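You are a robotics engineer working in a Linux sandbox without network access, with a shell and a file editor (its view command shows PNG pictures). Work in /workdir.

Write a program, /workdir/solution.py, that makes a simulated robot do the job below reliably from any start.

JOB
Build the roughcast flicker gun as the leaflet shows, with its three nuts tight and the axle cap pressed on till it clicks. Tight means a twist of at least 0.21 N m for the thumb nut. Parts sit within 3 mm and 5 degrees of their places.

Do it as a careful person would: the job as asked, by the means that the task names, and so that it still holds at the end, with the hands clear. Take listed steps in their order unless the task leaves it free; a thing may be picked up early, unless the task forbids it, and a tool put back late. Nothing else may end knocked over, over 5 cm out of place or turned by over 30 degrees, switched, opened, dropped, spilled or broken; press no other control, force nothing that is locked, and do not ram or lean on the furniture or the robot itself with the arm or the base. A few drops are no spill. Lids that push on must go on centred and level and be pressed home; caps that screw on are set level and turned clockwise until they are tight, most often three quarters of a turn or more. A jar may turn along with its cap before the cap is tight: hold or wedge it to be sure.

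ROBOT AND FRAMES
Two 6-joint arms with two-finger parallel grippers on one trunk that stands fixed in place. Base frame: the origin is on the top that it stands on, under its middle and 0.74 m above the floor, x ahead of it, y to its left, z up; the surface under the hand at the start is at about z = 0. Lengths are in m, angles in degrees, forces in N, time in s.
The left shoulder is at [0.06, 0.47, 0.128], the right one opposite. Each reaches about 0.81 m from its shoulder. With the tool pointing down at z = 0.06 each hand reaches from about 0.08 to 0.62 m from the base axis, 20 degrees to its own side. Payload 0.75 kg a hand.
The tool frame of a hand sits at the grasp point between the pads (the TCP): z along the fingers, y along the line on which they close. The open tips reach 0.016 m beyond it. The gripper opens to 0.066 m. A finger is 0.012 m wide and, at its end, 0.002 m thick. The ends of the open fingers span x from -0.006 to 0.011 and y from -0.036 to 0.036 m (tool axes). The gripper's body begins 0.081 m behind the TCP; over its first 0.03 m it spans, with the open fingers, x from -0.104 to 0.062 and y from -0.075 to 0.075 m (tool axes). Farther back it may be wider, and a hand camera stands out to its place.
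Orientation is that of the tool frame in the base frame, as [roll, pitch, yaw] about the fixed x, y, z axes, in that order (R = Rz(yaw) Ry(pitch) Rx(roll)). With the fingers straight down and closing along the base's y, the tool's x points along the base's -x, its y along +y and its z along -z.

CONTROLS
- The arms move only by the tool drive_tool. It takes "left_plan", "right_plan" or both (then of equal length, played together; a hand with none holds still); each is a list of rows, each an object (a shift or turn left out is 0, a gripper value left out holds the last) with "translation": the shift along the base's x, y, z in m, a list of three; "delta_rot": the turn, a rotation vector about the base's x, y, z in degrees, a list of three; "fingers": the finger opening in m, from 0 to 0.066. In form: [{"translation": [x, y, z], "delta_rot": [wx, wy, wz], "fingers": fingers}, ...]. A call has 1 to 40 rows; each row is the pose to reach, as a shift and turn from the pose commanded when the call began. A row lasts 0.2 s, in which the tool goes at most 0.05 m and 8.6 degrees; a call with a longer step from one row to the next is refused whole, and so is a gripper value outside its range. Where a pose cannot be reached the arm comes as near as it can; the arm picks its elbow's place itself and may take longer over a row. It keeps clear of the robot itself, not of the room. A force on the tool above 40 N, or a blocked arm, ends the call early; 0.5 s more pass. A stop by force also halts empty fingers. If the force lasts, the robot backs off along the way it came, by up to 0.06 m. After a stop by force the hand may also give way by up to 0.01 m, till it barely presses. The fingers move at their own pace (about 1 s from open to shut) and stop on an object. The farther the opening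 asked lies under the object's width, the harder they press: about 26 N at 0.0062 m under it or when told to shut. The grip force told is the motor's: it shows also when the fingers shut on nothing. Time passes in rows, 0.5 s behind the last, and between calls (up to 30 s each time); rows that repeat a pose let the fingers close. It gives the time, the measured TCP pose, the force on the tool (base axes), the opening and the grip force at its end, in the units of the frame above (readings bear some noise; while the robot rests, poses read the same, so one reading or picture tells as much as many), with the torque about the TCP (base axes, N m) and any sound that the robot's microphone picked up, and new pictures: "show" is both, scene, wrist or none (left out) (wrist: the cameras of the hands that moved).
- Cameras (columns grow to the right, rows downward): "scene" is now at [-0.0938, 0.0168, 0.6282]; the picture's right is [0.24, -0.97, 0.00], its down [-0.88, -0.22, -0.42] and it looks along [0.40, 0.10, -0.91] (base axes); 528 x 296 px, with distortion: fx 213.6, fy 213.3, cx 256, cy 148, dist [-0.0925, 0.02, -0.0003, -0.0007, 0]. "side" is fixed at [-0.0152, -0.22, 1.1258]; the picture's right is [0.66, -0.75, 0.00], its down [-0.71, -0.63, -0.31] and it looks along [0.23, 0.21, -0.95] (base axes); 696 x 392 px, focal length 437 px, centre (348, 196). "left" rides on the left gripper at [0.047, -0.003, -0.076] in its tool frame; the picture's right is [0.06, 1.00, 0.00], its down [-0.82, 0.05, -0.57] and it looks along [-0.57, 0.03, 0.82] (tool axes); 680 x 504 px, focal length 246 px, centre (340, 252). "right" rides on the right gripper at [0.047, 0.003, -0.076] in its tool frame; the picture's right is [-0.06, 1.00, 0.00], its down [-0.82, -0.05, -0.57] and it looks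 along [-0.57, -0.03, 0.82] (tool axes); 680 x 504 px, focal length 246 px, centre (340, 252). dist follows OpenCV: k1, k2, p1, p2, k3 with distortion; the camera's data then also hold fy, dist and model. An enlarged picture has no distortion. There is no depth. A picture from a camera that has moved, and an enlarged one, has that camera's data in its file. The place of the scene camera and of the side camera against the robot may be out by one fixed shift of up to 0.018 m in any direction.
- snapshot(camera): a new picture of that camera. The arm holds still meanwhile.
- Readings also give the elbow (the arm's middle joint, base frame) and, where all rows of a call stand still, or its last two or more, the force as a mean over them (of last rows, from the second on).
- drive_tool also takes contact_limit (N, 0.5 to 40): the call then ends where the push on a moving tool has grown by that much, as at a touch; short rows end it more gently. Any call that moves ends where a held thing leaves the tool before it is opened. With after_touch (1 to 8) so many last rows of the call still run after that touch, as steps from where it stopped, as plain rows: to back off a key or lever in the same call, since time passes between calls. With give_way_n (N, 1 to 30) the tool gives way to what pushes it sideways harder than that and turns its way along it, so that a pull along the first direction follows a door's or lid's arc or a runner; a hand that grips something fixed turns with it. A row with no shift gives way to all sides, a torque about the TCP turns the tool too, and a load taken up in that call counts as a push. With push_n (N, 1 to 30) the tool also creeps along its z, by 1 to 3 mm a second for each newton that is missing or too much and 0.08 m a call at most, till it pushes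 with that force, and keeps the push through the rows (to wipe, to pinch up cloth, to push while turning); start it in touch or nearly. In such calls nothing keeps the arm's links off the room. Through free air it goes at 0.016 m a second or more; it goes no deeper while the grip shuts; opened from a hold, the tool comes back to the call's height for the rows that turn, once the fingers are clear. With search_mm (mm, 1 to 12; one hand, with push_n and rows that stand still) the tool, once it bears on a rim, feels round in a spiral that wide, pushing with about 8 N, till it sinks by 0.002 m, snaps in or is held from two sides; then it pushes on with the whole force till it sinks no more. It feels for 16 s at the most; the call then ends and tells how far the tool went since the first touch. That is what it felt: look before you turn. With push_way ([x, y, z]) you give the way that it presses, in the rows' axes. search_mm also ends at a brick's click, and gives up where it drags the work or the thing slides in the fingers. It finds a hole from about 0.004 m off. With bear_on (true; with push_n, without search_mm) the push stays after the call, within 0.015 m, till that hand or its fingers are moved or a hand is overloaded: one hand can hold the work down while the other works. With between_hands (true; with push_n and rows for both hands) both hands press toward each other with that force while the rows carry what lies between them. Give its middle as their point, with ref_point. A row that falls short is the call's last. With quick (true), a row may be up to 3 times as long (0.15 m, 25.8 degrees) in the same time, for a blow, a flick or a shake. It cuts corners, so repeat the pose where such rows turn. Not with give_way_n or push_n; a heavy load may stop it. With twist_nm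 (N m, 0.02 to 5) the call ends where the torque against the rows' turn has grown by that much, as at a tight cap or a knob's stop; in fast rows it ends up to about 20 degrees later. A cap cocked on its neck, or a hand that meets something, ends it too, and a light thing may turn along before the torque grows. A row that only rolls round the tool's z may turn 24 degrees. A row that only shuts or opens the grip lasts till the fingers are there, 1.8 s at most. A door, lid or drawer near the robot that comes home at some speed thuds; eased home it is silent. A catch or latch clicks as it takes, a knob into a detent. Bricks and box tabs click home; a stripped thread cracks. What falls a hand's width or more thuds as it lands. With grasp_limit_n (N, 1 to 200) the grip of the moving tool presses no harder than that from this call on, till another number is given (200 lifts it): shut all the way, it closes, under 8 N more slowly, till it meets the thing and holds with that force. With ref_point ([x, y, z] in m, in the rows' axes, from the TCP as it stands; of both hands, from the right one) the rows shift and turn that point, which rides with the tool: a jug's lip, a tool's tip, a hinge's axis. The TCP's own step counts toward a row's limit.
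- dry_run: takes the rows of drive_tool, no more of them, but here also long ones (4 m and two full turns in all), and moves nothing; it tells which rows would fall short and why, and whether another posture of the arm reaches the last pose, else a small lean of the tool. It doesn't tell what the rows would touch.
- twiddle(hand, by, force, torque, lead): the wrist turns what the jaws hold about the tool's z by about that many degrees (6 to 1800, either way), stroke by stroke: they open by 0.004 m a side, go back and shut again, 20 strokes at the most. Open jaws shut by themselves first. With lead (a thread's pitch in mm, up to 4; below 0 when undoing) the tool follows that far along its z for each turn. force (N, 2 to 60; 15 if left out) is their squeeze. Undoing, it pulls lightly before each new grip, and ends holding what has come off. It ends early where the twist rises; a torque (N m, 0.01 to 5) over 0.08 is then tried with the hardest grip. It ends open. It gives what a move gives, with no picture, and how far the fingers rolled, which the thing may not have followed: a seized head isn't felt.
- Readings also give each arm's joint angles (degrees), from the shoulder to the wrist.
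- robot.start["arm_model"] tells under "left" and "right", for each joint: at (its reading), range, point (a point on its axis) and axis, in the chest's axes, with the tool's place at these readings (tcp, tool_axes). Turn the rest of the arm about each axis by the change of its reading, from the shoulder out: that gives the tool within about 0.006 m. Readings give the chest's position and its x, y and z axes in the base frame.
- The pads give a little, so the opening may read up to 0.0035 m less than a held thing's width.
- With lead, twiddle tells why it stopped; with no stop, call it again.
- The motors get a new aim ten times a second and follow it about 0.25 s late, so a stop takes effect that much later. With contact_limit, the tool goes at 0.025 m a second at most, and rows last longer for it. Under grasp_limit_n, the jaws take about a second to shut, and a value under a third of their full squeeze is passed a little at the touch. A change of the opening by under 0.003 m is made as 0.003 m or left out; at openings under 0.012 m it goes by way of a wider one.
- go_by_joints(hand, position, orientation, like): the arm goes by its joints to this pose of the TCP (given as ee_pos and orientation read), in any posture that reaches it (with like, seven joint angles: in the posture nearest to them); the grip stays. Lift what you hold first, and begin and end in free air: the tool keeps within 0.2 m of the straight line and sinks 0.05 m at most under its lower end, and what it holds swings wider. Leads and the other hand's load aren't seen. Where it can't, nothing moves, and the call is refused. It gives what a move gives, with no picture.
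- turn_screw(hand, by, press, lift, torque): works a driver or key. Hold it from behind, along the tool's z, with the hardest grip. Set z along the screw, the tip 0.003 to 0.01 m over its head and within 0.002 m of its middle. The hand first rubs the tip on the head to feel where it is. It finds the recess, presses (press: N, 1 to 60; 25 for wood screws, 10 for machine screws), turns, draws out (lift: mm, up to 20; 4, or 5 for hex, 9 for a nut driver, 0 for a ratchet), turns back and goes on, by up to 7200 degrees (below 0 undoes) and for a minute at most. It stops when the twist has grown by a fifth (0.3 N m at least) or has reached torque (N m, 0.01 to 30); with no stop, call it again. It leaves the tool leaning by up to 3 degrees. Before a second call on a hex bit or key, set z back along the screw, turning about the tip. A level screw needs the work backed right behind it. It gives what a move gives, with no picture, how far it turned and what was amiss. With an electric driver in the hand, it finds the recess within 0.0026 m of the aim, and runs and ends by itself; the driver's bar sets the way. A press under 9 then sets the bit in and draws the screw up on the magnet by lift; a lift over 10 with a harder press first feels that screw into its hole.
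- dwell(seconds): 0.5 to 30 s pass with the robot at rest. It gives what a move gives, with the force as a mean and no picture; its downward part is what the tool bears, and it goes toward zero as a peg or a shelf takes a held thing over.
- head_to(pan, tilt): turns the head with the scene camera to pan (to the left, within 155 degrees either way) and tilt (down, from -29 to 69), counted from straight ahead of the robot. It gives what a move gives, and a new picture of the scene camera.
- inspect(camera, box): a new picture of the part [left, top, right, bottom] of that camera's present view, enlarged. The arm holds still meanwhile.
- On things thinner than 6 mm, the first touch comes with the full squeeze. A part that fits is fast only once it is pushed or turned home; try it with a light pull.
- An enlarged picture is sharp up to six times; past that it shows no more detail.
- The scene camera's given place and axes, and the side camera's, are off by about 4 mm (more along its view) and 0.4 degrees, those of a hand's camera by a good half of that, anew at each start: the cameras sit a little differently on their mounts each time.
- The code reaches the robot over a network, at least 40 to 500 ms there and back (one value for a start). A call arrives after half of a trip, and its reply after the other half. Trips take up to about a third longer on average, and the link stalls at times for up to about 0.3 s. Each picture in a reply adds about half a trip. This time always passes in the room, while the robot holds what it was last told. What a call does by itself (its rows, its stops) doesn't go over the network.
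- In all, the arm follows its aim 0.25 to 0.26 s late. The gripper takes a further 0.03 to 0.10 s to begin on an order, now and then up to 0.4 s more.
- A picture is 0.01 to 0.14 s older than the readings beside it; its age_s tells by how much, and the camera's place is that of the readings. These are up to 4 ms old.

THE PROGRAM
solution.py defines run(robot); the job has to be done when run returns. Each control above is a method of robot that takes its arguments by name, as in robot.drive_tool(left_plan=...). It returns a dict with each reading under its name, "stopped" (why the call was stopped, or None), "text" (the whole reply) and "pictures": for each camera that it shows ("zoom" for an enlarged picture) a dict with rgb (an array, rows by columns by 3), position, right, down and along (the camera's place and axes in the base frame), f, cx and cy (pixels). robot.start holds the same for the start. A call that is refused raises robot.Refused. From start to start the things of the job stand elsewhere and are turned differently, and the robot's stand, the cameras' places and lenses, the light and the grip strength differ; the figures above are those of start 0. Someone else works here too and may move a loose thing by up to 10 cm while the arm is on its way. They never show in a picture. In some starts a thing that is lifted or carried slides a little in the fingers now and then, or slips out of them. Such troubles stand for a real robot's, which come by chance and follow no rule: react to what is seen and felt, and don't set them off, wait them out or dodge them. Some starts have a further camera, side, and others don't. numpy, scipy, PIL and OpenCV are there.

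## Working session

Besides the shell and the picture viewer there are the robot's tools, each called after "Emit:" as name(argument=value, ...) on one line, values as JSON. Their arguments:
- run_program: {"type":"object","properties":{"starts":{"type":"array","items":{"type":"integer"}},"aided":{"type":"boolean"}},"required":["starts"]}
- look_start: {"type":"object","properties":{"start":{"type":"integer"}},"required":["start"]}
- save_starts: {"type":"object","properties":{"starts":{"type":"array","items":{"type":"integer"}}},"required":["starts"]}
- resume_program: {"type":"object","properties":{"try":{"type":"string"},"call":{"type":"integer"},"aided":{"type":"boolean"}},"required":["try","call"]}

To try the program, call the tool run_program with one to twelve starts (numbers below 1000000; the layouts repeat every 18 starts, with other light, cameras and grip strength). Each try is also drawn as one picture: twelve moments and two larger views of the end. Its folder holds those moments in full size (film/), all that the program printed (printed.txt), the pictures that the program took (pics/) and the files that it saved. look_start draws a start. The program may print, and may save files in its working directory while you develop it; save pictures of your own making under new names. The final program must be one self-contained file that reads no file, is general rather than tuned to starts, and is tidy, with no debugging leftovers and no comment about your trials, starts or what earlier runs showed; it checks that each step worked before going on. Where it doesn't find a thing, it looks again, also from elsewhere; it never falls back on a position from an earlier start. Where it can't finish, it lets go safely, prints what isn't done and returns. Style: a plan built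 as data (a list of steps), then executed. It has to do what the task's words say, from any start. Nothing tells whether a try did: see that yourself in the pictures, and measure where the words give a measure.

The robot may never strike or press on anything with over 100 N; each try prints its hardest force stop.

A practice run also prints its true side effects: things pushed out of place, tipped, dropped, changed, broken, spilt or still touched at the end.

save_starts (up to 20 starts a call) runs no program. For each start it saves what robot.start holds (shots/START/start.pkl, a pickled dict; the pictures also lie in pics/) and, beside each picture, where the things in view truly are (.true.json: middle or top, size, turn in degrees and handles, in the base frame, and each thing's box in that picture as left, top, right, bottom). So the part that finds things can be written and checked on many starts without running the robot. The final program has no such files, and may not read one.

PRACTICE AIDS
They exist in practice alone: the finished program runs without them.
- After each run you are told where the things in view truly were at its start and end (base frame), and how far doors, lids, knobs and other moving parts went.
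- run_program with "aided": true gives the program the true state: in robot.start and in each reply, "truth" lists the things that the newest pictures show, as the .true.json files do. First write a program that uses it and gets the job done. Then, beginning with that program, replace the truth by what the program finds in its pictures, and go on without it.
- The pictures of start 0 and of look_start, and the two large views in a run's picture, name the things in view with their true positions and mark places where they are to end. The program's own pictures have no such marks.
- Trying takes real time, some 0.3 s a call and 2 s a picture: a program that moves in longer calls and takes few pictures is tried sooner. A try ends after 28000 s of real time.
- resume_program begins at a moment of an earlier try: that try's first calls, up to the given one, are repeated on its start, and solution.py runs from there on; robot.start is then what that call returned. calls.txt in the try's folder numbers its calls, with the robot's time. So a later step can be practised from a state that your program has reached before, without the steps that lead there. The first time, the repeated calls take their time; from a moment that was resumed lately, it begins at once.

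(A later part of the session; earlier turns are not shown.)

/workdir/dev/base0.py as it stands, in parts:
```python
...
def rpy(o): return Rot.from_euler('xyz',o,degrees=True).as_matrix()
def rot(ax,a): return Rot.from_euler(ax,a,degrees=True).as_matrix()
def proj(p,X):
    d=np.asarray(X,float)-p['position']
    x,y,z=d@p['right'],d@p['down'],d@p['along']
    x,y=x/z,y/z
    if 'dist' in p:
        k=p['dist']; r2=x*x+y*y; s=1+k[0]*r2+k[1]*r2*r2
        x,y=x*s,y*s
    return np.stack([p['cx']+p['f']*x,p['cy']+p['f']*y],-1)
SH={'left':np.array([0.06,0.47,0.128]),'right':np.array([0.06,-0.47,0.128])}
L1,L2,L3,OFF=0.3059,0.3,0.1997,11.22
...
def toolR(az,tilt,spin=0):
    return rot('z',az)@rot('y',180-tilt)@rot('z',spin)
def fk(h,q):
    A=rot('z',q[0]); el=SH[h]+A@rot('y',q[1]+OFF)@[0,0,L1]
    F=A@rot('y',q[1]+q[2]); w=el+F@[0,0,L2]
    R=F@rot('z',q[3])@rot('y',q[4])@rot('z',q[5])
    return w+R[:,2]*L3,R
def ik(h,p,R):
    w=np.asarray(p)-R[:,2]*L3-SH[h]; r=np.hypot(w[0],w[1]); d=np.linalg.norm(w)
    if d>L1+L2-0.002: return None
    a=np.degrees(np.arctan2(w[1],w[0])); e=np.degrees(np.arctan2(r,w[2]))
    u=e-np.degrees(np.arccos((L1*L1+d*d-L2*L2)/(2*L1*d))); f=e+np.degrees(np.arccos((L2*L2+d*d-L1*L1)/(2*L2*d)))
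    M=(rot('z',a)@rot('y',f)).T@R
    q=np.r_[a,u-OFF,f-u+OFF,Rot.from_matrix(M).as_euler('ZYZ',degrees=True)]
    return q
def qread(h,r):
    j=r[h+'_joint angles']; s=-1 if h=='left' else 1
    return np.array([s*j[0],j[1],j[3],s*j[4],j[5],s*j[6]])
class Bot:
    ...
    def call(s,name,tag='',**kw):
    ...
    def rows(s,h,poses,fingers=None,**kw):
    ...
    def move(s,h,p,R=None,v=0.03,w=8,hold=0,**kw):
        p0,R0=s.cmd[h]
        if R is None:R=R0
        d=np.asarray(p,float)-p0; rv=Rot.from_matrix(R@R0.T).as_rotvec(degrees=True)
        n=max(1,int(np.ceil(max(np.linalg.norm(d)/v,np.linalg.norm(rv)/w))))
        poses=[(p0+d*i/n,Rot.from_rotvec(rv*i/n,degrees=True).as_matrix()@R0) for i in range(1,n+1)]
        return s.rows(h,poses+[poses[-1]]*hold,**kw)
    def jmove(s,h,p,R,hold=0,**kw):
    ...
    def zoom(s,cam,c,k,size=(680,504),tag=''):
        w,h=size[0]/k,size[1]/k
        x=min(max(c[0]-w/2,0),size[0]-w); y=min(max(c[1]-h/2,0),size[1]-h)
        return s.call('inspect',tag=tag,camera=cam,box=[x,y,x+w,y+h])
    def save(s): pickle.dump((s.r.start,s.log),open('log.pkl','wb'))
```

View /tmp/m.png

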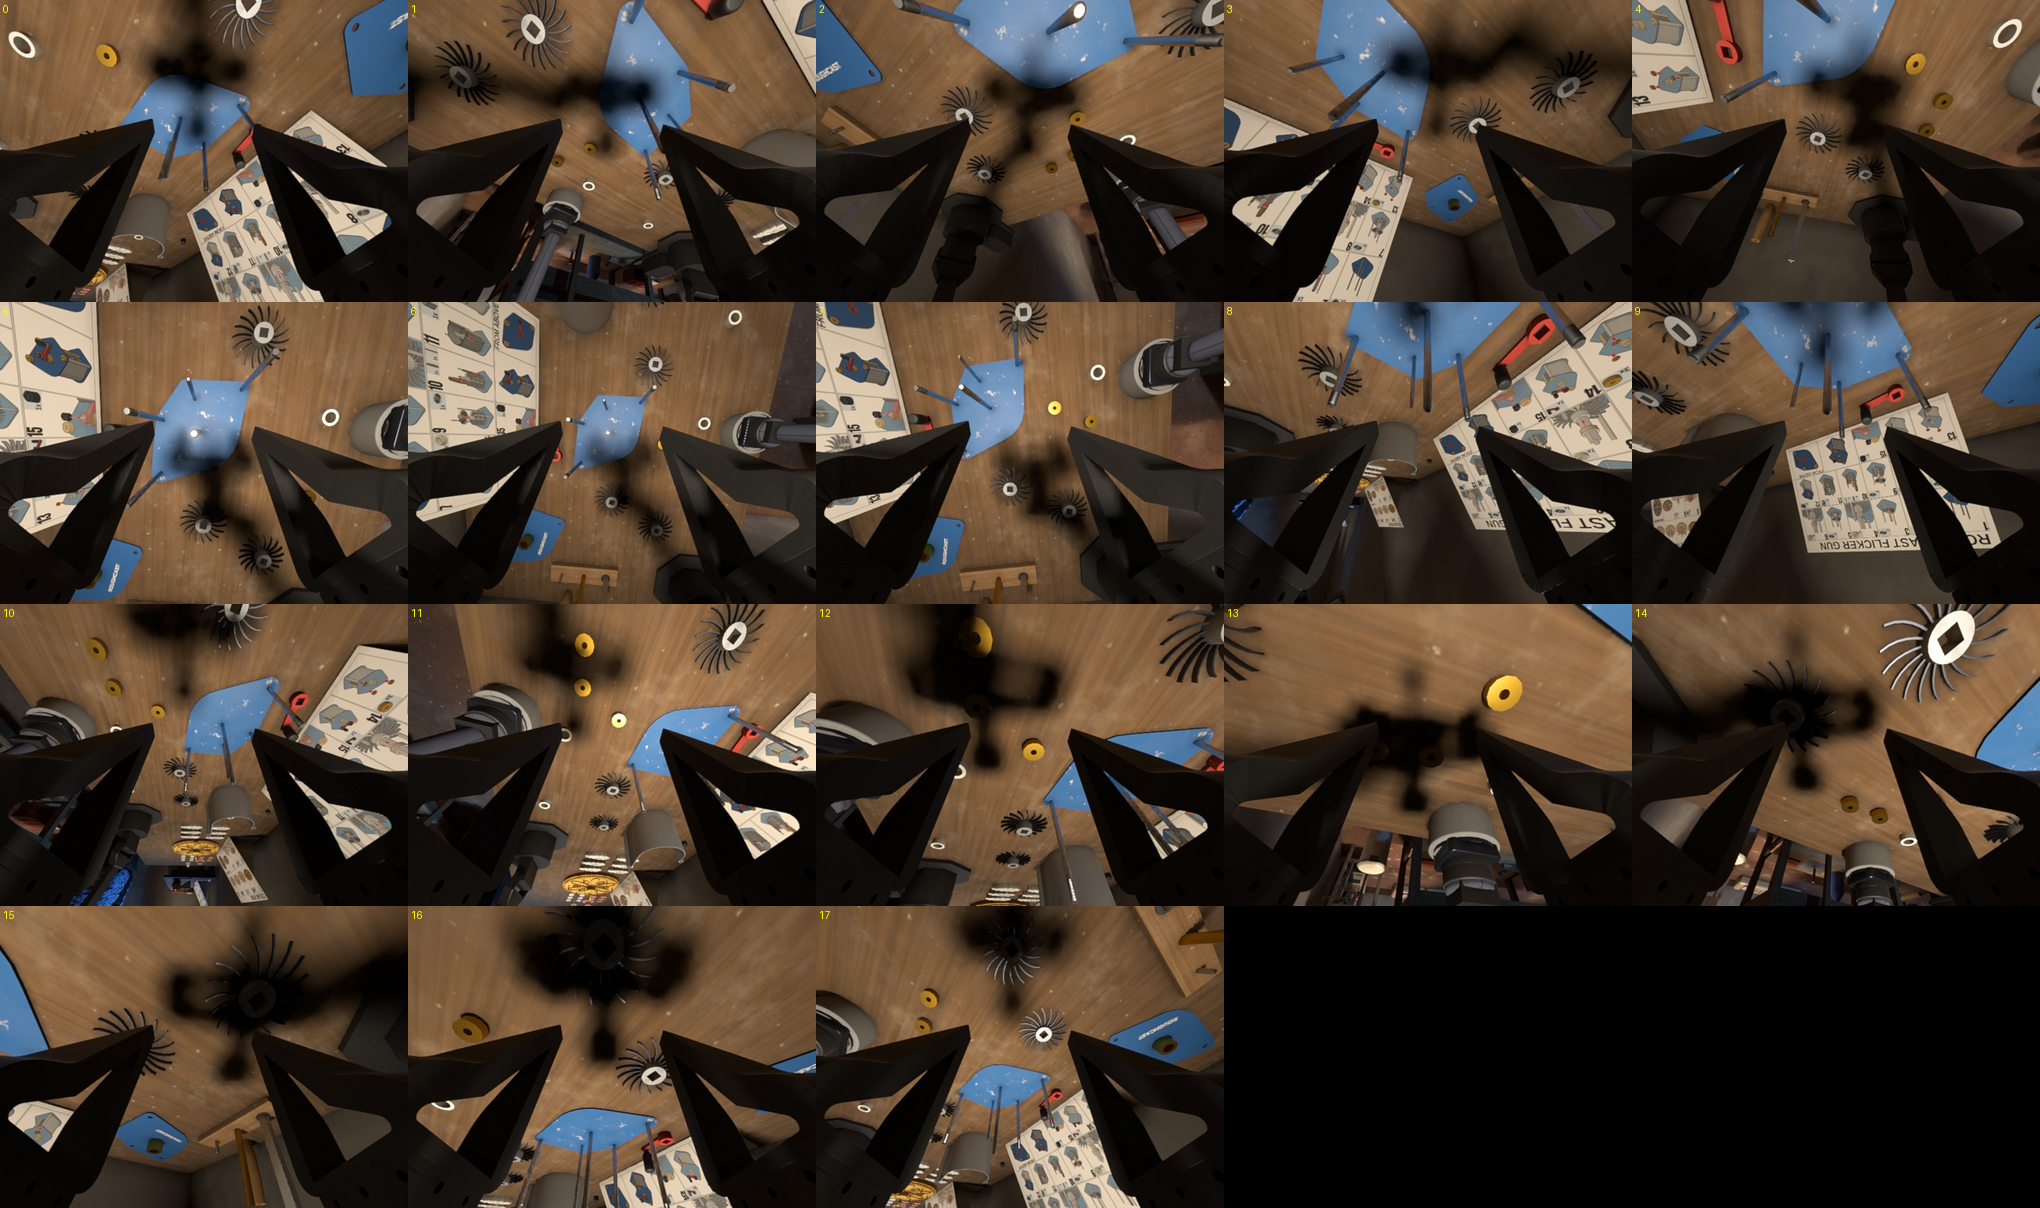

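```bash
cd /workdir; cat > dev/ortho.py <<'E'
import sys; sys.path.insert(0,'/workdir/dev')
from base0 import *
from scipy.optimize import least_squares
def camT(p):
    R=np.c_[p['right'],p['down'],p['along']]; U,_,V=np.linalg.svd(R); return U@V,np.array(p['position'],float)
def pr(p,R,t,X):
    c=(X-t)@R; return np.stack([p['cx']+p['f']*c[...,0]/c[...,2],p['cy']+p['f']*c[...,1]/c[...,2]],-1),c[...,2]
RES=0.001; X0,Y0,NX,NY=-0.1,-0.6,760,1200
G=np.stack(list(np.meshgrid(X0+RES*np.arange(NX),Y0+RES*np.arange(NY),indexing='ij'))+[np.zeros((NX,NY))],-1)
def warp(p,R,t):
    uv,z=pr(p,R,t,G); uv=(uv-0.5).astype(np.float32); uv[z<0.01]=-9
    im=cv2.remap(p['rgb'],uv[...,0],uv[...,1],cv2.INTER_CUBIC)
    h,w=p['rgb'].shape[:2]
    m=(uv[...,0]>1)&(uv[...,0]<w-2)&(uv[...,1]>1)&(uv[...,1]<h-2)
    return im,m
def feat(im,m):
    f=im.astype(np.float32); L=np.log(f.mean(2)+8)
    s=cv2.GaussianBlur(f,(0,0),1.0)
    wood=m&(s[...,0]>s[...,1]*1.08)&(s[...,0]<s[...,1]*1.65)&(s[...,2]>0.3*s[...,0])&(s[...,2]<0.8*s[...,0])&(s[...,0]>45)
    wood=cv2.erode(wood.astype(np.uint8),np.ones((5,5)))>0
    return cv2.GaussianBlur(L,(0,0),0.9)-cv2.GaussianBlur(L,(0,0),3),wood
def register(p,R,t,ref,refm,verbose=False):
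    for it,S in enumerate((30,10,4,3)):
        im,m=warp(p,R,t); F,m=feat(im,m); A=[];B=[]; P=18
        for i in range(P+S,NX-P-S,14):
            for j in range(P+S,NY-P-S,14):
                if np.hypot(*(G[i,j,:2]-t[:2]))>max(t[2]*1.3,0.18): continue
                if m[i-P:i+P,j-P:j+P].mean()<0.99 or refm[i-P:i+P,j-P:j+P].mean()<0.95: continue
                r=cv2.matchTemplate(ref[i-P-S:i+P+S,j-P-S:j+P+S],F[i-P:i+P,j-P:j+P],cv2.TM_CCOEFF_NORMED)
                a,b=np.unravel_index(r.argmax(),r.shape)
                if r[a,b]<0.55 or min(a,b)==0 or max(a,b)==2*S: continue
                da=0.5*(r[a-1,b]-r[a+1,b])/(r[a-1,b]-2*r[a,b]+r[a+1,b]); db=0.5*(r[a,b-1]-r[a,b+1])/(r[a,b-1]-2*r[a,b]+r[a,b+1])
                A.append(G[i,j]); B.append(G[i,j]+np.r_[a+da-S,b+db-S,0]*RES)
        if len(A)<8: return None
        A=np.array(A);B=np.array(B); rays=(A-t)@R
        def res(x):
            d=rays@(Rot.from_rotvec(x[:3]).as_matrix()@R).T; o=t+x[3:]
            return np.r_[((o-d*(o[2]/d[:,2:]))-B)[:,:2].ravel()*1000,x[:3]*2,x[3:]*10]
        s=least_squares(res,np.zeros(6),loss='soft_l1',f_scale=1)
        s=least_squares(res,s.x,loss='cauchy',f_scale=0.3 if it else 1)
        R=Rot.from_rotvec(s.x[:3]).as_matrix()@R; t=t+s.x[3:]
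    return R,t,len(A),np.median(abs(s.fun))
def build(pics,R0=np.eye(3),dt=np.zeros(3)):
    acc=np.zeros((NX,NY,3),np.float32); n=np.zeros((NX,NY),np.float32)
    for p in pics:
        R,t=camT(p); im,m=warp(p,R0@R,t+dt); acc+=im*m[...,None]; n+=m
    return (acc/np.maximum(n,1)[...,None]).astype(np.uint8),n>0
E
cat > /tmp/t.py <<'E'
import sys; sys.path.insert(0,'/workdir/dev')
from ortho import *
np.set_printoptions(precision=2,suppress=True,linewidth=200)
st,log=pickle.load(open('/workdir/runs/004_start2/log.pkl','rb'))
pics=[r['pictures']['zoom'] for n,tag,kw,r,cmd,t in log if tag=='ortho']
T=[([0.318,0.218,0.018],.016),([0.184,0.29,0.018],.016),([0.244,-0.142,0.018],.016),([0.268,-0.323,0.018],.016),([0.101,-0.015,0.012],.015),([0.072,-0.26,0.012],.015),([0.47,-0.435,0.012],.015),([0.112,0.144,0.014],.014),([0.12,0.085,0.014],.014)]
obs=[]
for p in pics:
    R,t=camT(p)
    for X,r in T:
        uv,z=pr(p,R,t,np.array(X))
        if 40<uv[0]<656 and 40<uv[1]<352:
            x,y=int(uv[0])-36,int(uv[1])-36
            g=p['rgb'][y:y+72,x:x+72].astype(float).mean(2)
            m=(g>(np.percentile(g,96)+np.median(g))/2).astype(np.uint8); m=cv2.morphologyEx(m,cv2.MORPH_OPEN,np.ones((3,3)))
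            c=max(cv2.findContours(m,cv2.RETR_EXTERNAL,cv2.CHAIN_APPROX_NONE)[0],key=cv2.contourArea,default=None)
            if c is None or len(c)<40: continue
            e=cv2.fitEllipse(c)
            if abs(e[1][1]/2/p['f']*z-r)>0.002: continue
            obs.append((p,np.array(X),np.array(e[0])+[x+.5,y+.5]))
def res(x):
    return np.r_[np.concatenate([pr(p,Rot.from_rotvec(x[:3]).as_matrix()@camT(p)[0],camT(p)[1]+x[3:],X)[0]-uv for p,X,uv in obs]),x[:3]/0.007*0.4,x[3:]/0.012*0.4]
s=least_squares(res,np.zeros(6),loss='soft_l1'); print(len(obs),np.degrees(s.x[:3]),s.x[3:]*1000,s.fun)
o,m=build(pics,Rot.from_rotvec(s.x[:3]).as_matrix(),s.x[3:]); cv2.imwrite('/tmp/m.png',o[::-1,::-1,::-1])
ref,refm=feat(o,m)
out=[]
for k,(n,tag,kw,r,cmd,t) in enumerate(log):
    if tag not in('cal','step') or not r['pictures']: continue
    h='left' if 'left_plan' in kw else 'right'
    p=r['pictures'][h]; R,t=camT(p); z=register(p,R,t,ref,refm)
    if z is None: print(h,'fail'); continue
    Rt=rpy(r[h+'_orientation']); pt=np.array(r[h+'_ee_pos']); D=z[0]@R.T
    rv=Rot.from_matrix(D).as_rotvec(degrees=True); e=(z[1]+D@(pt-t)-pt)*1000; q=qread(h,r); A=rot('z',q[0])
    print(h,tag,q.round(),'rot(arm)',rv@A,'tool',rv@Rt,'tcp(arm)',e@A,z[2],round(z[3],2))
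    out.append((k,h,tag,z))
pickle.dump((s.x,out),open('/workdir/dev/reg004.pkl','wb'))
E
python3 /tmp/t.py
```

```text
32 [0.01 0.02 0.18] [-4.78 -9.67  3.29] [ 0.1   0.47  0.19 -0.3  -0.4  -0.37  0.23 -0.3   0.05  0.54  0.1   0.01  0.18 -0.26 -0.4  -0.   -0.42 -0.34  0.12 -0.26  0.2  -0.23 -0.35  0.01 -0.37 -0.06  0.12  0.52 -0.38 -0.31  0.26 -0.23 -0.29
  0.04  0.05  0.64  0.1   0.15  0.16 -0.16 -0.42 -0.24  0.12 -0.16  0.31  0.    0.19  0.17  0.19 -0.18 -0.38  0.11 -0.19  0.15  0.31  0.17  0.19  0.19  0.15 -0.    0.17  0.15 -0.03  0.35  0.01  0.02
  0.18 -0.16 -0.32  0.11]
left cal [-53.  19.  68.  -1.  94.   0.] rot(arm) [ 2.63 -0.18 -1.25] tool [-2.65 -0.15  1.22] tcp(arm) [ 1.84  0.23 -5.37] 253 0.05
left cal [-55.  25.  59.  -1.  98.  90.] rot(arm) [ 2.51 -0.29 -1.14] tool [-0.3   2.55  1.04] tcp(arm) [ 2.15  0.42 -5.59] 253 0.06
left cal [-58.  21.  67.   0.  95. 159.] rot(arm) [ 2.41 -0.19 -1.3 ] tool [2.24 1.07 1.17] tcp(arm) [ 3.07  0.13 -5.67] 290 0.04
left cal [-58.  19.  70.   0.  92. -90.] rot(arm) [ 2.56 -0.02 -1.32] tool [ 0.03 -2.59  1.28] tcp(arm) [ 2.64 -0.51 -5.49] 180 0.04
left cal [ -58.   19.   69.    1.   94. -160.] rot(arm) [ 2.43 -0.09 -1.27] tool [ 2.36 -0.74  1.19] tcp(arm) [ 3.34 -0.09 -5.55] 215 0.06
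left cal [ -52.   14.   79.  -18.   65. -140.] rot(arm) [ 2.73 -0.34 -1.26] tool [ 1.56 -1.33  2.22] tcp(arm) [ 2.93 -2.37 -6.81] 481 0.05
left cal [ -52.   16.   56.  -16.   85. -146.] rot(arm) [ 2.59 -0.31 -0.57] tool [ 1.75 -1.26  1.58] tcp(arm) [ 4.73 -2.9  -6.46] 769 0.07
left cal [ -50.    1.   87.  -22.   75. -128.] rot(arm) [ 2.7  -0.39 -1.03] tool [ 1.34 -1.79  1.87] tcp(arm) [ 3.18 -2.12 -7.02] 512 0.06
left cal [-57.   9.  85.  -1.  56.   0.] rot(arm) [ 3.01 -0.15 -1.38] tool [-1.97 -0.11  2.66] tcp(arm) [ 3.17 -1.31 -5.27] 108 0.06
left cal [-62.  18.  71.  11.  75. -35.] rot(arm) [ 2.81  0.16 -1.36] tool [-1.83 -1.43  2.09] tcp(arm) [ 3.08 -0.45 -4.21] 197 0.06
left cal [-52.   1.  88.  -6.  84.  33.] rot(arm) [ 2.71 -0.37 -1.24] tool [-2.24  1.2   1.6 ] tcp(arm) [ 2.29  0.38 -5.75] 210 0.05
left cal [-74.   4.  86.  -1.  90.   1.] rot(arm) [ 2.68 -0.   -1.4 ] tool [-2.69  0.06  1.37] tcp(arm) [ 2.63  0.91 -6.33] 300 0.05
left cal [-74.   8. 104.  -1.  68.   1.] rot(arm) [ 2.55  0.05 -2.09] tool [-2.54  0.11  2.09] tcp(arm) [ 1.71  1.39 -6.36] 80 0.04
left cal [-74.  12. 106.  -1.  64.  90.] rot(arm) [ 2.37 -0.11 -2.26] tool [-0.08  2.41  2.21] tcp(arm) [ 1.8   2.12 -6.66] 56 0.04
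left cal [-54.  -9. 128.  -1.  63.  91.] rot(arm) [ 2.24 -0.35 -2.28] tool [-0.29  2.32  2.21] tcp(arm) [ 1.1   2.84 -4.48] 41 0.03
left cal [-54. -10. 129.   1.  62. -91.] rot(arm) [ 2.32 -0.06 -2.31] tool [ 0.11 -2.33  2.29] tcp(arm) [ 1.4   1.57 -4.61] 53 0.03
left cal [-54. -10. 129.  -1.  62.   0.] rot(arm) [ 2.39 -0.19 -2.31] tool [-2.4  -0.16  2.31] tcp(arm) [ 0.81  2.13 -4.55] 84 0.04
left cal [-53. -16. 109.  -1.  88.   0.] rot(arm) [ 2.66 -0.18 -1.48] tool [-2.68 -0.14  1.43] tcp(arm) [ 1.79  1.65 -4.59] 302 0.04
right cal [58. 23. 61.  1. 97.  0.] rot(arm) [-1.82  2.65  0.89] tool [ 1.83  2.67 -0.82] tcp(arm) [-1.52 -8.84 -2.41] 194 0.07
right cal [ 59.  30.  50.   1. 103. -90.] rot(arm) [-1.63  2.65  0.72] tool [-2.65  1.68 -0.61] tcp(arm) [-3.77 -7.41 -2.19] 276 0.09
right cal [  62.   25.   59.   -1.   99. -159.] rot(arm) [-1.64  2.8   0.82] tool [-2.57 -2.01 -0.77] tcp(arm) [-5.54 -9.41 -1.94] 308 0.08
right cal [62. 22. 63. -1. 95. 90.] rot(arm) [-1.76  2.79  0.85] tool [ 2.77 -1.79 -0.87] tcp(arm) [ -3.34 -11.74  -2.02] 223 0.09
right cal [ 62.  23.  61.  -1.  98. 160.] rot(arm) [-1.72  2.81  0.81] tool [-0.71 -3.21 -0.82] tcp(arm) [ -5.33 -10.74  -1.45] 327 0.09
right cal [ 56.  18.  73.  17.  67. 142.] rot(arm) [-1.94  2.56  1.67] tool [ 0.66 -3.21 -1.54] tcp(arm) [-3.94 -8.41 -8.02] 327 0.07
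right cal [ 56.  21.  47.  16.  88. 147.] rot(arm) [-2.07  2.54  0.95] tool [ 0.27 -3.27 -0.96] tcp(arm) [-2.51 -9.06 -7.9 ] 777 0.12
right cal [ 55.   4.  81.  21.  76. 130.] rot(arm) [-1.97  2.45  1.69] tool [ 1.22 -3.11 -1.25] tcp(arm) [-3.54 -9.15 -7.38] 545 0.12
right cal [61. 12. 80.  2. 58. -1.] rot(arm) [-2.03  2.63  1.13] tool [ 1.21  2.68 -1.91] tcp(arm) [-0.83 -8.04 -6.56] 150 0.06
right cal [ 65.  21.  64. -10.  78.  34.] rot(arm) [-1.94  2.7   0.5 ] tool [ 2.76  1.2  -1.5 ] tcp(arm) [ -1.85 -10.54  -3.76] 185 0.07
right cal [ 57.   4.  83.   7.  86. -33.] rot(arm) [-1.87  2.56  1.23] tool [-0.03  3.2  -1.12] tcp(arm) [-1.79 -8.14 -3.86] 384 0.07
right cal [78.  9. 80.  1. 92. -1.] rot(arm) [-1.76  2.63  1.05] tool [ 1.71  2.69 -0.99] tcp(arm) [ -4.87 -10.49  -3.27] 391 0.07
right cal [78. 12. 98.  1. 70. -1.] rot(arm) [-1.74  2.72  1.61] tool [ 1.7   2.77 -1.56] tcp(arm) [ -6.2  -11.26  -2.95] 71 0.05
right cal [ 78.  15.  99.   1.  67. -90.] rot(arm) [-1.54  2.87  1.71] tool [-2.89  1.61 -1.62] tcp(arm) [-8.16 -9.82 -2.64] 60 0.03
right cal [ 61.  -6. 123.   1.  65. -91.] rot(arm) [-1.44  2.8   1.78] tool [-2.83  1.49 -1.68] tcp(arm) [-5.44 -9.49 -1.71] 74 0.07
right cal [ 61.  -8. 126.  -1.  62.  91.] rot(arm) [-1.56  2.73  1.74] tool [ 2.69 -1.57 -1.8 ] tcp(arm) [ -4.77 -13.28  -1.72] 40 0.09
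right cal [ 60.  -8. 126.   1.  63.  -1.] rot(arm) [-1.6   2.64  1.79] tool [ 1.58  2.69 -1.74] tcp(arm) [ -3.54 -10.96  -1.98] 53 0.05
right cal [ 60. -14. 106.   1.  88.  -1.] rot(arm) [-1.77  2.62  1.15] tool [ 1.74  2.68 -1.07] tcp(arm) [ -2.45 -10.77  -2.18] 329 0.08
left step [-55.  24.  61.  -1.  96.  -0.] rot(arm) [ 2.62 -0.14 -1.22] tool [-2.64 -0.14  1.18] tcp(arm) [ 2.02 -0.04 -5.52] 269 0.05
left step [-55.  24.  61.  -1.  96.  -0.] rot(arm) [ 2.61 -0.13 -1.22] tool [-2.63 -0.11  1.18] tcp(arm) [ 2.05  0.01 -5.48] 264 0.05
left step [-55.  24.  61.  -1.  96.  -0.] rot(arm) [ 2.64 -0.13 -1.21] tool [-2.66 -0.12  1.17] tcp(arm) [ 1.93 -0.4  -5.34] 267 0.04
left step [-55.  24.  61.  -1.  96.   0.] rot(arm) [ 2.65 -0.14 -1.21] tool [-2.67 -0.12  1.16] tcp(arm) [ 1.93 -0.43 -5.37] 266 0.04
left step [-55.  24.  61.  -1.  96.   0.] rot(arm) [ 2.66 -0.14 -1.21] tool [-2.68 -0.11  1.17] tcp(arm) [ 1.99  0.01 -5.56] 269 0.05
left step [-55.  24.  61.  -1.  96.   0.] rot(arm) [ 2.65 -0.14 -1.2 ] tool [-2.67 -0.1   1.16] tcp(arm) [ 1.99 -0.16 -5.53] 268 0.05
left step [-55.  24.  61.  -1.  96.   0.] rot(arm) [ 2.62 -0.16 -1.2 ] tool [-2.64 -0.12  1.17] tcp(arm) [ 1.98 -0.01 -5.54] 269 0.04
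left step [-55.  24.  61.  -1.  96.   0.] rot(arm) [ 2.62 -0.15 -1.2 ] tool [-2.64 -0.11  1.15] tcp(arm) [ 2.01 -0.05 -5.54] 267 0.05
left step [-55.  24.  61.  -1.  96.   0.] rot(arm) [ 2.64 -0.13 -1.22] tool [-2.66 -0.09  1.17] tcp(arm) [ 1.91 -0.01 -5.9 ] 270 0.05
left step [-55.  24.  61.  -1.  96.   0.] rot(arm) [ 2.65 -0.12 -1.21] tool [-2.67 -0.08  1.16] tcp(arm) [ 1.99 -0.1  -5.81] 268 0.05
left step [-55.  24.  61.  -1.  96.   0.] rot(arm) [ 2.65 -0.14 -1.21] tool [-2.67 -0.11  1.17] tcp(arm) [ 1.85 -0.06 -5.87] 266 0.05
left step [-55.  24.  61.  -1.  96.   0.] rot(arm) [ 2.62 -0.1  -1.19] tool [-2.64 -0.07  1.15] tcp(arm) [ 1.98  0.18 -5.61] 266 0.05
left step [-55.  24.  61.  -1.  96.   0.] rot(arm) [ 2.64 -0.17 -1.19] tool [-2.66 -0.14  1.15] tcp(arm) [ 2.17 -0.1  -5.7 ] 267 0.05
left step [-55.  24.  61.  -1.  96.   0.] rot(arm) [ 2.64 -0.18 -1.19] tool [-2.65 -0.16  1.15] tcp(arm) [ 2.11 -0.1  -5.68] 267 0.04
left step [-55.  24.  61.  -1.  96.  -0.] rot(arm) [ 2.62 -0.15 -1.18] tool [-2.64 -0.13  1.15] tcp(arm) [ 2.23  0.02 -5.63] 275 0.05
left step [-55.  24.  61.  -1.  96.  -0.] rot(arm) [ 2.65 -0.14 -1.18] tool [-2.66 -0.13  1.15] tcp(arm) [ 2.15  0.09 -5.53] 278 0.05
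left step [-55.  24.  61.  -1.  96.  -0.] rot(arm) [ 2.65 -0.15 -1.18] tool [-2.66 -0.14  1.15] tcp(arm) [ 2.09  0.08 -5.54] 278 0.04
left step [-55.  24.  61.  -1.  96.  -0.] rot(arm) [ 2.64 -0.14 -1.18] tool [-2.66 -0.14  1.14] tcp(arm) [ 2.16  0.08 -5.47] 277 0.05
left step [-55.  24.  61.  -1.  96.  -0.] rot(arm) [ 2.64 -0.14 -1.18] tool [-2.65 -0.14  1.15] tcp(arm) [ 2.14  0.02 -5.54] 279 0.05
left step [-55.  24.  61.  -1.  96.  -0.] rot(arm) [ 2.65 -0.15 -1.18] tool [-2.66 -0.14  1.15] tcp(arm) [ 2.11  0.02 -5.51] 279 0.05
```

View /tmp/m.png

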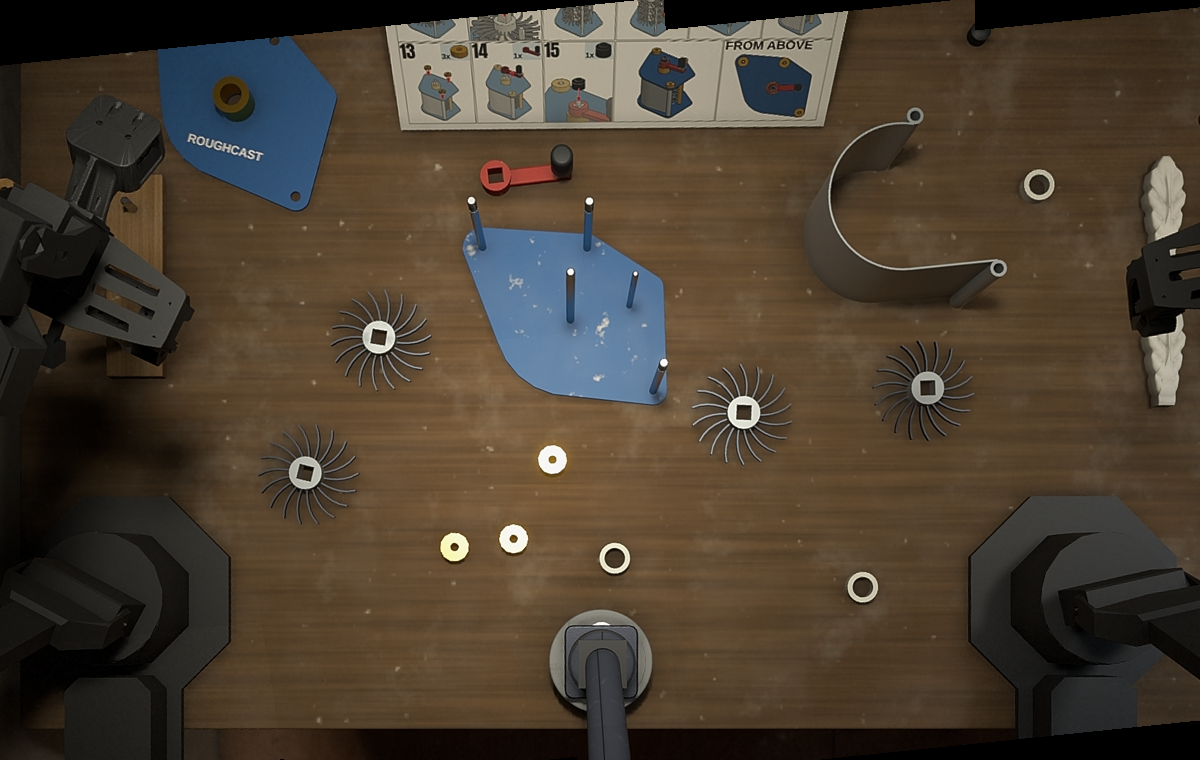

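```bash
cd /workdir; cat > /tmp/t.py <<'E'
import sys; sys.path.insert(0,'/workdir/dev')
from ortho import *
np.set_printoptions(precision=2,suppress=True,linewidth=200)
st,log=pickle.load(open('/workdir/runs/004_start2/log.pkl','rb'))
sx,out=pickle.load(open('/workdir/dev/reg004.pkl','rb'))
for H in SH:
    D=[]
    for k,h,tag,z in out:
        if h!=H or tag!='cal': continue
        r=log[k][3]; R,t=camT(r['pictures'][h]); Rt=rpy(r[h+'_orientation']); pt=np.array(r[h+'_ee_pos'])
        D.append([R,t,Rt,pt,z])
    Rm=Rot.from_matrix([d[2].T@d[0] for d in D]).mean().as_matrix(); tm=np.mean([d[2].T@(d[1]-d[3]) for d in D],0)
    print(H,tm*1000,np.std([d[2].T@(d[1]-d[3]) for d in D],0)*1000,Rm.round(4).tolist())
    Q=[ik(H,d[1]-d[0]@Rm.T@tm,d[0]@Rm.T) for d in D]
    def res(x,mode):
        o=[]
        for q,d in zip(Q,D):
            s1,s2=np.sin(np.radians(q[1]+OFF)),np.sin(np.radians(q[1]+q[2])); tz=fk(H,q)[1][:,2]; s3=tz@rot('z',q[0])[:,0]
            g=np.array([0,s1+0.55*s2+0.1*s3,s2+0.2*s3,0,s3,0])
            p,R=fk(H,q+x[:6]+g*x[6:12])
            Rc=R@Rot.from_rotvec(x[12:15],degrees=True).as_matrix()@Rm; tc=p+R@(tm+x[15:18]/1000)+x[18:21]/1000
            o.append(np.r_[Rot.from_matrix(Rc@d[4][0].T).as_rotvec(degrees=True)*5,(tc-d[4][1])*1000])
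        return np.r_[np.ravel(o),x*mode]
    for name,mode in (('off+mount',np.r_[[.01]*6,[99]*6,[1]*3,[.1]*3,[99]*3]),('+sag',np.r_[[.01]*6,[.1]*6,[1]*3,[.1]*3,[99]*3]),('+base',np.r_[[.01]*6,[.1]*6,[1]*3,[.1]*3,[.03]*3])):
        s=least_squares(res,np.zeros(21),args=(mode,)); e=s.fun[:-21].reshape(-1,6)
        print(name,s.x[:6],s.x[6:12],s.x[12:15],s.x[15:18],s.x[18:],'rms',e.std(0)/[5,5,5,1,1,1])
    print(e/[5,5,5,1,1,1])
E
python3 /tmp/t.py
```

```text
left [ 46.87  -2.89 -75.83] [0.54 0.42 0.13] [[0.0594, -0.8166, -0.5741], [0.9982, 0.0486, 0.0341], [0.0001, -0.5751, 0.8181]]
off+mount [-1.13  0.38 -0.09  2.57 -0.45  0.17] [-0.  0. -0.  0. -0.  0.] [-0.1   0.03  0.  ] [ 0.7  -0.25  3.36] [-0. -0.  0.] rms [0.1  0.11 0.13 0.64 0.52 0.47]
+sag [-1.13  0.31  0.56  2.57 -0.44  0.17] [-0.    0.09 -0.67 -0.   -0.04 -0.  ] [-0.11  0.03  0.  ] [ 0.68 -0.21  3.33] [-0. -0. -0.] rms [0.1  0.1  0.13 0.6  0.55 0.44]
+base [-0.69  0.1   0.75  2.55 -0.47  0.6 ] [-0.    0.14 -0.66  0.    0.06  0.  ] [-0.12  0.04  0.  ] [ 0.74 -0.11  3.37] [-2.32 -2.44 -0.08] rms [0.07 0.05 0.13 0.39 0.43 0.44]
[[ 0.07  0.02  0.08 -0.25  0.14 -0.46]
 [ 0.06 -0.    0.12  0.26 -0.02 -0.49]
 [-0.01 -0.01  0.1   0.43  0.2  -0.11]
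 [-0.03  0.05  0.08  0.09  0.16 -0.12]
 [-0.03  0.01  0.08  0.17  0.22 -0.04]
 [ 0.    0.08 -0.04 -0.08 -0.49 -0.12]
 [-0.01  0.1   0.18  0.66  0.62 -0.46]
 [-0.    0.09  0.02  0.12  0.19 -0.16]
 [-0.06  0.05  0.   -0.29 -0.44  0.34]
 [-0.11 -0.03  0.11  0.06 -0.53  0.35]
 [ 0.07  0.02  0.05  0.26  0.57 -0.14]
 [-0.15 -0.02  0.05  0.55  0.35  0.88]
 [-0.16  0.03 -0.17 -0.29 -0.    0.67]
 [-0.12  0.06 -0.21 -0.5  -0.67  0.9 ]
 [ 0.08  0.06 -0.24 -0.29 -0.69 -0.56]
 [-0.03  0.14 -0.22 -0.74 -0.32 -0.09]
 [ 0.04  0.08 -0.2  -0.55 -0.08 -0.34]
 [-0.02 -0.01  0.04  0.39  0.8  -0.04]]
right [ 47.     2.86 -75.55] [0.43 0.38 0.16] [[-0.0605, -0.8167, -0.5739], [0.9982, -0.0495, -0.0348], [-0.0, -0.575, 0.8182]]
off+mount [-0.51  1.03 -0.78 -1.72  2.47 -1.53] [ 0. -0. -0. -0. -0. -0.] [ 0.05 -0.04 -0.  ] [-1.08 -0.02 -0.42] [0. 0. 0.] rms [0.12 0.19 0.06 1.09 1.86 1.03]
+sag [-0.51  1.34  0.39 -1.73  2.4  -1.53] [ 0.   -0.27 -1.19 -0.    0.31 -0.  ] [ 0.05 -0.06 -0.  ] [-1.01 -0.04 -0.78] [0. 0. 0.] rms [0.13 0.2  0.06 1.15 1.8  0.7 ]
+base [ 0.58  0.01  0.75 -1.74  2.32 -0.46] [-0.    0.07 -0.41 -0.   -0.02  0.  ] [ 0.03 -0.06 -0.  ] [-1.62  0.35  1.1 ] [9.8  0.5  0.64] rms [0.05 0.04 0.04 0.3  0.21 0.33]
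[[ 0.01  0.06 -0.01  0.16 -0.21 -0.27]
 [-0.06  0.03  0.01  0.12  0.11 -0.07]
 [ 0.   -0.02 -0.02 -0.04 -0.13  0.19]
 [ 0.   -0.03  0.   -0.38 -0.14 -0.23]
 [ 0.    0.01 -0.03 -0.04 -0.05 -0.46]
 [ 0.02  0.    0.   -0.1   0.25  0.05]
 [-0.01  0.06 -0.04  0.5  -0.   -0.34]
 [ 0.01 -0.01 -0.01  0.18  0.01 -0.37]
 [ 0.03  0.02 -0.03 -0.17  0.11  0.38]
 [ 0.01  0.05 -0.07 -0.11  0.07  0.37]
 [ 0.02  0.06 -0.02  0.27 -0.54 -0.06]
 [-0.03 -0.01 -0.03  0.61 -0.13  0.74]
 [ 0.05  0.06  0.05 -0.25  0.34  0.3 ]
 [ 0.14 -0.    0.06 -0.37 -0.09  0.42]
 [ 0.05 -0.07  0.07 -0.2  -0.1  -0.03]
 [-0.08 -0.05  0.04 -0.41  0.33 -0.34]
 [-0.02  0.04  0.08 -0.18  0.26 -0.26]
 [-0.01  0.01 -0.01  0.41 -0.09  0.02]]
```

```bash
cd /workdir; cat dev/base0.py > solution.py; cat >> solution.py <<'E'
CAL={'left':([-0.69,0.1,0.75,2.55,-0.47,0.6],[0,0.14,-0.66,0,0.06,0],[-0.12,0.04,0],[0.74,-0.11,3.37],[-2.32,-2.44,-0.08]),
     'right':([0.58,0.01,0.75,-1.74,2.32,-0.46],[0,0.07,-0.41,0,-0.02,0],[0.03,-0.06,0],[-1.62,0.35,1.1],[9.8,0.5,0.64])}
def truepic(h,p):
    s=-1 if h=='left' else 1
    Rm=np.array([[-s*0.06,-0.8166,-0.574],[0.9982,-s*0.049,-s*0.0345],[0,-0.575,0.8181]]); tm=np.array([0.047,s*0.0029,-0.0757])
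    R=np.c_[p['right'],p['down'],p['along']]@Rm.T; R=Rot.from_matrix(R).as_matrix(); q=ik(h,p['position']-R@tm,R)
    s1,s2=np.sin(np.radians(q[1]+OFF)),np.sin(np.radians(q[1]+q[2])); s3=R[:,2]@rot('z',q[0])[:,0]
    c=[np.array(x) for x in CAL[h]]
    P,R=fk(h,q+c[0]+c[1]*[0,s1+0.55*s2+0.1*s3,s2+0.2*s3,0,s3,0])
    Rc=R@Rot.from_rotvec(c[2],degrees=True).as_matrix()@Rm
    return dict(p,position=P+R@(tm+c[3]/1000)+c[4]/1000,right=Rc[:,0],down=Rc[:,1],along=Rc[:,2])
def run(robot):
    b=Bot(robot)
    try: go(b)
    finally: b.save()
def go(b):
    for h in SH:
        p=b.cmd[h][0]+[0,0,0.02]
        r=b.call('go_by_joints',hand=h,position=list(p),orientation=[180,0,180]); b.cmd[h]=[p,toolR(0,0)]
        print(r['text'])
    print(b.call('dry_run',left_plan=[{'translation':[0.5,0,0]}])['text'])
    PARK={'left':[0.27,0.36,0.3],'right':[0.27,-0.42,0.3]}
    for h in SH: b.jmove(h,PARK[h],toolR(-25 if h=='left' else 10,0))
    AX=[0.338,0.03,0.16];RA=[0.41,0.117,0.125];RB=[0.41,0.012,0.125];RC=[0.266,-0.054,0.125];RD=[0.352,-0.03,0.1]
    def view(h,p,tilt,spin,daz,pts,az=None):
        p=np.array(p)
        if az is None: az=np.degrees(np.arctan2(*(p-SH[h])[1::-1]))
        try: r=b.jmove(h,p,toolR(az+daz,tilt,spin),hold=2,show='wrist',tag='view')
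        except AssertionError as e: print('skip',e); return
        pic=truepic(h,r['pictures'][h])
        for n,X,k in pts: b.zoom(h,proj(pic,X),k,tag=n)
    view('left',[0.335,0.03,0.22],30,180,-30,[('axle',AX,6),('ra',RA,6),('rb',RB,6),('rc',RC,6),('rd',RD,6),('frame',[0.34,0.03,0],1.6),('crank',[0.48,0.07,0.02],4)])
    view('left',[0.28,0.13,0.21],0,0,0,[('frame',[0.34,0.03,0],1.6)])
    view('left',[0.28,0.13,0.15],45,0,10,[('axle',AX,6),('ra',RA,6),('rb',RB,6),('rc',RC,6),('rd',RD,6),('frame',[0.34,0.03,0.07],1.6),('crank',[0.48,0.07,0.02],5)])
    b.move('left',[0.25,0.2,0.22])
    view('left',[0.318,0.218,0.1],25,180,-30,[('wheel',[0.318,0.218,0.018],6),('wheel',[0.318,0.218,0.018],3)])
    b.move('left',[0.27,0.25,0.14])
    view('left',[0.22,0.27,0.1],0,0,0,[])
    view('left',[0.26,0.27,0.045],30,0,10,[('wheel',[0.318,0.218,0.01],6),('wheel',[0.318,0.218,0.01],3)])
    view('left',[0.16,0.17,0.09],0,0,0,[('nut',[0.112,0.144,0.014],6)])
    view('left',[0.13,0.15,0.045],25,0,0,[('nut',[0.12,0.085,0.007],6),('spacer',[0.101,-0.015,0.007],6)])
    b.move('left',[0.2,0.25,0.23])
    view('left',[0.33,0.42,0.22],0,0,0,[('shaft',[0.315,0.46,0.17],6),('bar',[0.38,0.46,0.125],6),('handle',[0.427,0.54,0.11],5),('shaft',[0.315,0.46,0.016],6),('rack',[0.38,0.46,0.016],2.5)])
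    view('left',[0.46,0.36,0.21],0,0,0,[('plate',[0.558,0.365,0.02],2.5),('plate',[0.558,0.365,0.02],6),('bar',[0.38,0.46,0.125],6),('handle',[0.427,0.54,0.11],5)])
    view('left',[0.36,0.33,0.2],20,0,0,[('shaft',[0.315,0.46,0.09],2),('bar',[0.38,0.46,0.07],3),('handle',[0.427,0.54,0.06],3.5),('shaft',[0.315,0.46,0.016],6)],az=60)
    b.jmove('left',[0.25,0.14,0.3],toolR(-60,0,0))
    view('right',[0.42,-0.28,0.22],30,180,30,[('hood',[0.42,-0.28,0.113],1.5),('hood',[0.492,-0.285,0.113],6),('hood',[0.358,-0.358,0.113],6),('spacer',[0.47,-0.435,0.012],6),('cap',[0.6,-0.37,0.01],6)])
    view('right',[0.54,-0.39,0.15],0,0,0,[('cap',[0.6,-0.37,0.01],6),('spacer',[0.47,-0.435,0.012],6)])
    b.move('right',[0.45,-0.42,0.25])
    view('right',[0.2,-0.15,0.33],60,0,0,[('grip',[0.25,0.14,0.38],2)],az=80)
    for sp in (90,150,-90):
        b.jmove('left',[0.25,0.14,0.3],toolR(-60,0,sp),show='wrist',tag='gripL')
        r=b.call('snapshot',camera='right'); b.zoom('right',proj(truepic('right',r['pictures']['right']),[0.25,0.14,0.38]),2,tag='grip')
    b.jmove('right',PARK['right'],toolR(10,0))
    h='left'
    b.jmove(h,[0.30,0.10,0.23],toolR(-55,15,0),hold=2)
    q0=ik(h,*b.cmd[h])
    for j in range(6):
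        s=0.1 if j<3 else 0.2
        for a in list(np.arange(0,12))+list(np.arange(12,-12,-1))+list(np.arange(-12,1,3)):
            q=q0.copy(); q[j]+=a*s*(1.3 if j==2 else 1)
            b.rows(h,[fk(h,q)],tag='j%d'%j)
    for i in range(6): b.call('dwell',seconds=5,tag='dwell')
E
```

```text
(no output)
```

Emit:
run_program(starts=[2], aided=true)

```text
start 2: the program ran to its end; ended at 346 s after 331 calls; force stops 0; side effects: none; picture: runs/005_start2/film.png
truly, at the start (base frame, m): flicker gun frame middle [0.342, 0.035, 0.085], turned -88.0 degrees; square shaft middle [0.315, 0.46, 0.092], turned -90.0 degrees; spring comb wheel middle [0.318, 0.218, 0.009], turned -99.0 degrees; nylon spacer middle [0.101, -0.015, 0.006], turned 160.0 degrees; spring comb wheel middle [0.184, 0.29, 0.009], turned -104.0 degrees; nylon spacer middle [0.072, -0.26, 0.006], turned 67.0 degrees; spring comb wheel middle [0.244, -0.142, 0.009], turned -93.0 degrees; nylon spacer middle [0.47, -0.435, 0.006], turned -68.0 degrees; spring comb wheel middle [0.268, -0.323, 0.009], turned -88.0 degrees; flicker bar middle [0.38, 0.46, 0.07], turned -90.0 degrees; wooden carrying handle middle [0.427, 0.54, 0.056], turned -144.0 degrees; curved hood middle [0.423, -0.281, 0.056], turned -84.0 degrees; upper side plate middle [0.558, 0.365, 0.013], turned -105.0 degrees; crank middle [0.481, 0.072, 0.025], turned -83.0 degrees; thumb nut middle [0.112, 0.144, 0.007], turned 163.0 degrees; thumb nut middle [0.12, 0.085, 0.007], turned 92.0 degrees
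truly, at the end (base frame, m): flicker gun frame middle [0.342, 0.035, 0.085], turned -88.0 degrees; square shaft middle [0.315, 0.46, 0.092], turned -90.0 degrees; spring comb wheel middle [0.318, 0.218, 0.009], turned -99.0 degrees; nylon spacer middle [0.101, -0.015, 0.006], turned 160.0 degrees; spring comb wheel middle [0.184, 0.29, 0.009], turned -104.0 degrees; nylon spacer middle [0.072, -0.26, 0.006], turned 67.0 degrees; spring comb wheel middle [0.244, -0.142, 0.009], turned -93.0 degrees; nylon spacer middle [0.47, -0.435, 0.006], turned -68.0 degrees; spring comb wheel middle [0.268, -0.323, 0.009], turned -88.0 degrees; flicker bar middle [0.38, 0.46, 0.07], turned -90.0 degrees; wooden carrying handle middle [0.427, 0.54, 0.056], turned -144.0 degrees; curved hood middle [0.423, -0.281, 0.056], turned -84.0 degrees; upper side plate middle [0.558, 0.365, 0.013], turned -105.0 degrees; crank middle [0.481, 0.072, 0.025], turned -83.0 degrees; thumb nut middle [0.112, 0.144, 0.007], turned 163.0 degrees; thumb nut middle [0.12, 0.085, 0.007], turned 92.0 degrees
time_s: 0.9
left_ee_pos: [0.2753, 0.2224, 0.3345]
left_orientation: [179.3, -1.0, 179.8]
left_contact_force: [-3.7, 3.1, -5.2]
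left_ft_torque: [-0.05, -0.05, 0.07]
left_width: 0.0661
left_finger_force: 0.0
left_joint angles: [48.8, -1.6, 0.0, 71.2, 0.3, 111.6, 48.7]
left_elbow: [0.094, 0.4319, 0.4299]
right_ee_pos: [0.3485, -0.0428, 0.2147]
right_orientation: [-178.6, -1.0, -179.4]
right_contact_force: [-3.2, -5.4, -3.6]
right_ft_torque: [0.07, -0.09, 0.03]
right_width: 0.0661
right_finger_force: 0.0
right_joint angles: [56.0, 39.2, 0.0, 33.0, 0.1, 109.5, 55.4]
right_elbow: [0.1919, -0.2751, 0.323]
chest position: [0.0001, -0.0002, 0.1278]
chest axes: [[1.0, 0.0, 0.0], [0.0, 1.0, 0.0], [0.0, 0.0, 1.0]]
head pan, tilt: [0.9, 56.5]
time_s: 1.9
left_ee_pos: [0.2756, 0.2222, 0.335]
left_orientation: [179.3, -1.0, 179.8]
left_contact_force: [-4.3, 3.7, -4.4]
left_ft_torque: [-0.01, -0.04, 0.03]
left_width: 0.0661
left_finger_force: 0.1
left_joint angles: [48.8, -1.5, 0.0, 71.0, 0.3, 111.7, 48.7]
left_elbow: [0.094, 0.431, 0.4299]
right_ee_pos: [0.3484, -0.0431, 0.2291]
right_orientation: [-179.0, -0.7, -179.7]
right_contact_force: [-5.9, -9.9, -4.3]
right_ft_torque: [0.05, -0.05, 0.1]
right_width: 0.0661
right_finger_force: 0.0
right_joint angles: [56.0, 41.1, 0.0, 26.5, 0.1, 113.6, 55.6]
right_elbow: [0.196, -0.2689, 0.3151]
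chest position: [0.0001, -0.0002, 0.1278]
chest axes: [[1.0, 0.0, 0.0], [0.0, 1.0, 0.0], [0.0, 0.0, 1.0]]
head pan, tilt: [0.9, 56.5]
left hand would fall short: row 1 (row 1: joint 5 at its end (1 is at the shoulder); short by 0.356 m and 0.0 degrees; no clear posture reaches the last pose from here)
STOP stopped in row 4 (left hand): the arm was blocked (upper arm on something outside); the commanded pose is now the measured one
STOP stopped in row 6 (left hand): the arm was blocked (upper arm on something outside); the commanded pose is now the measured one
```

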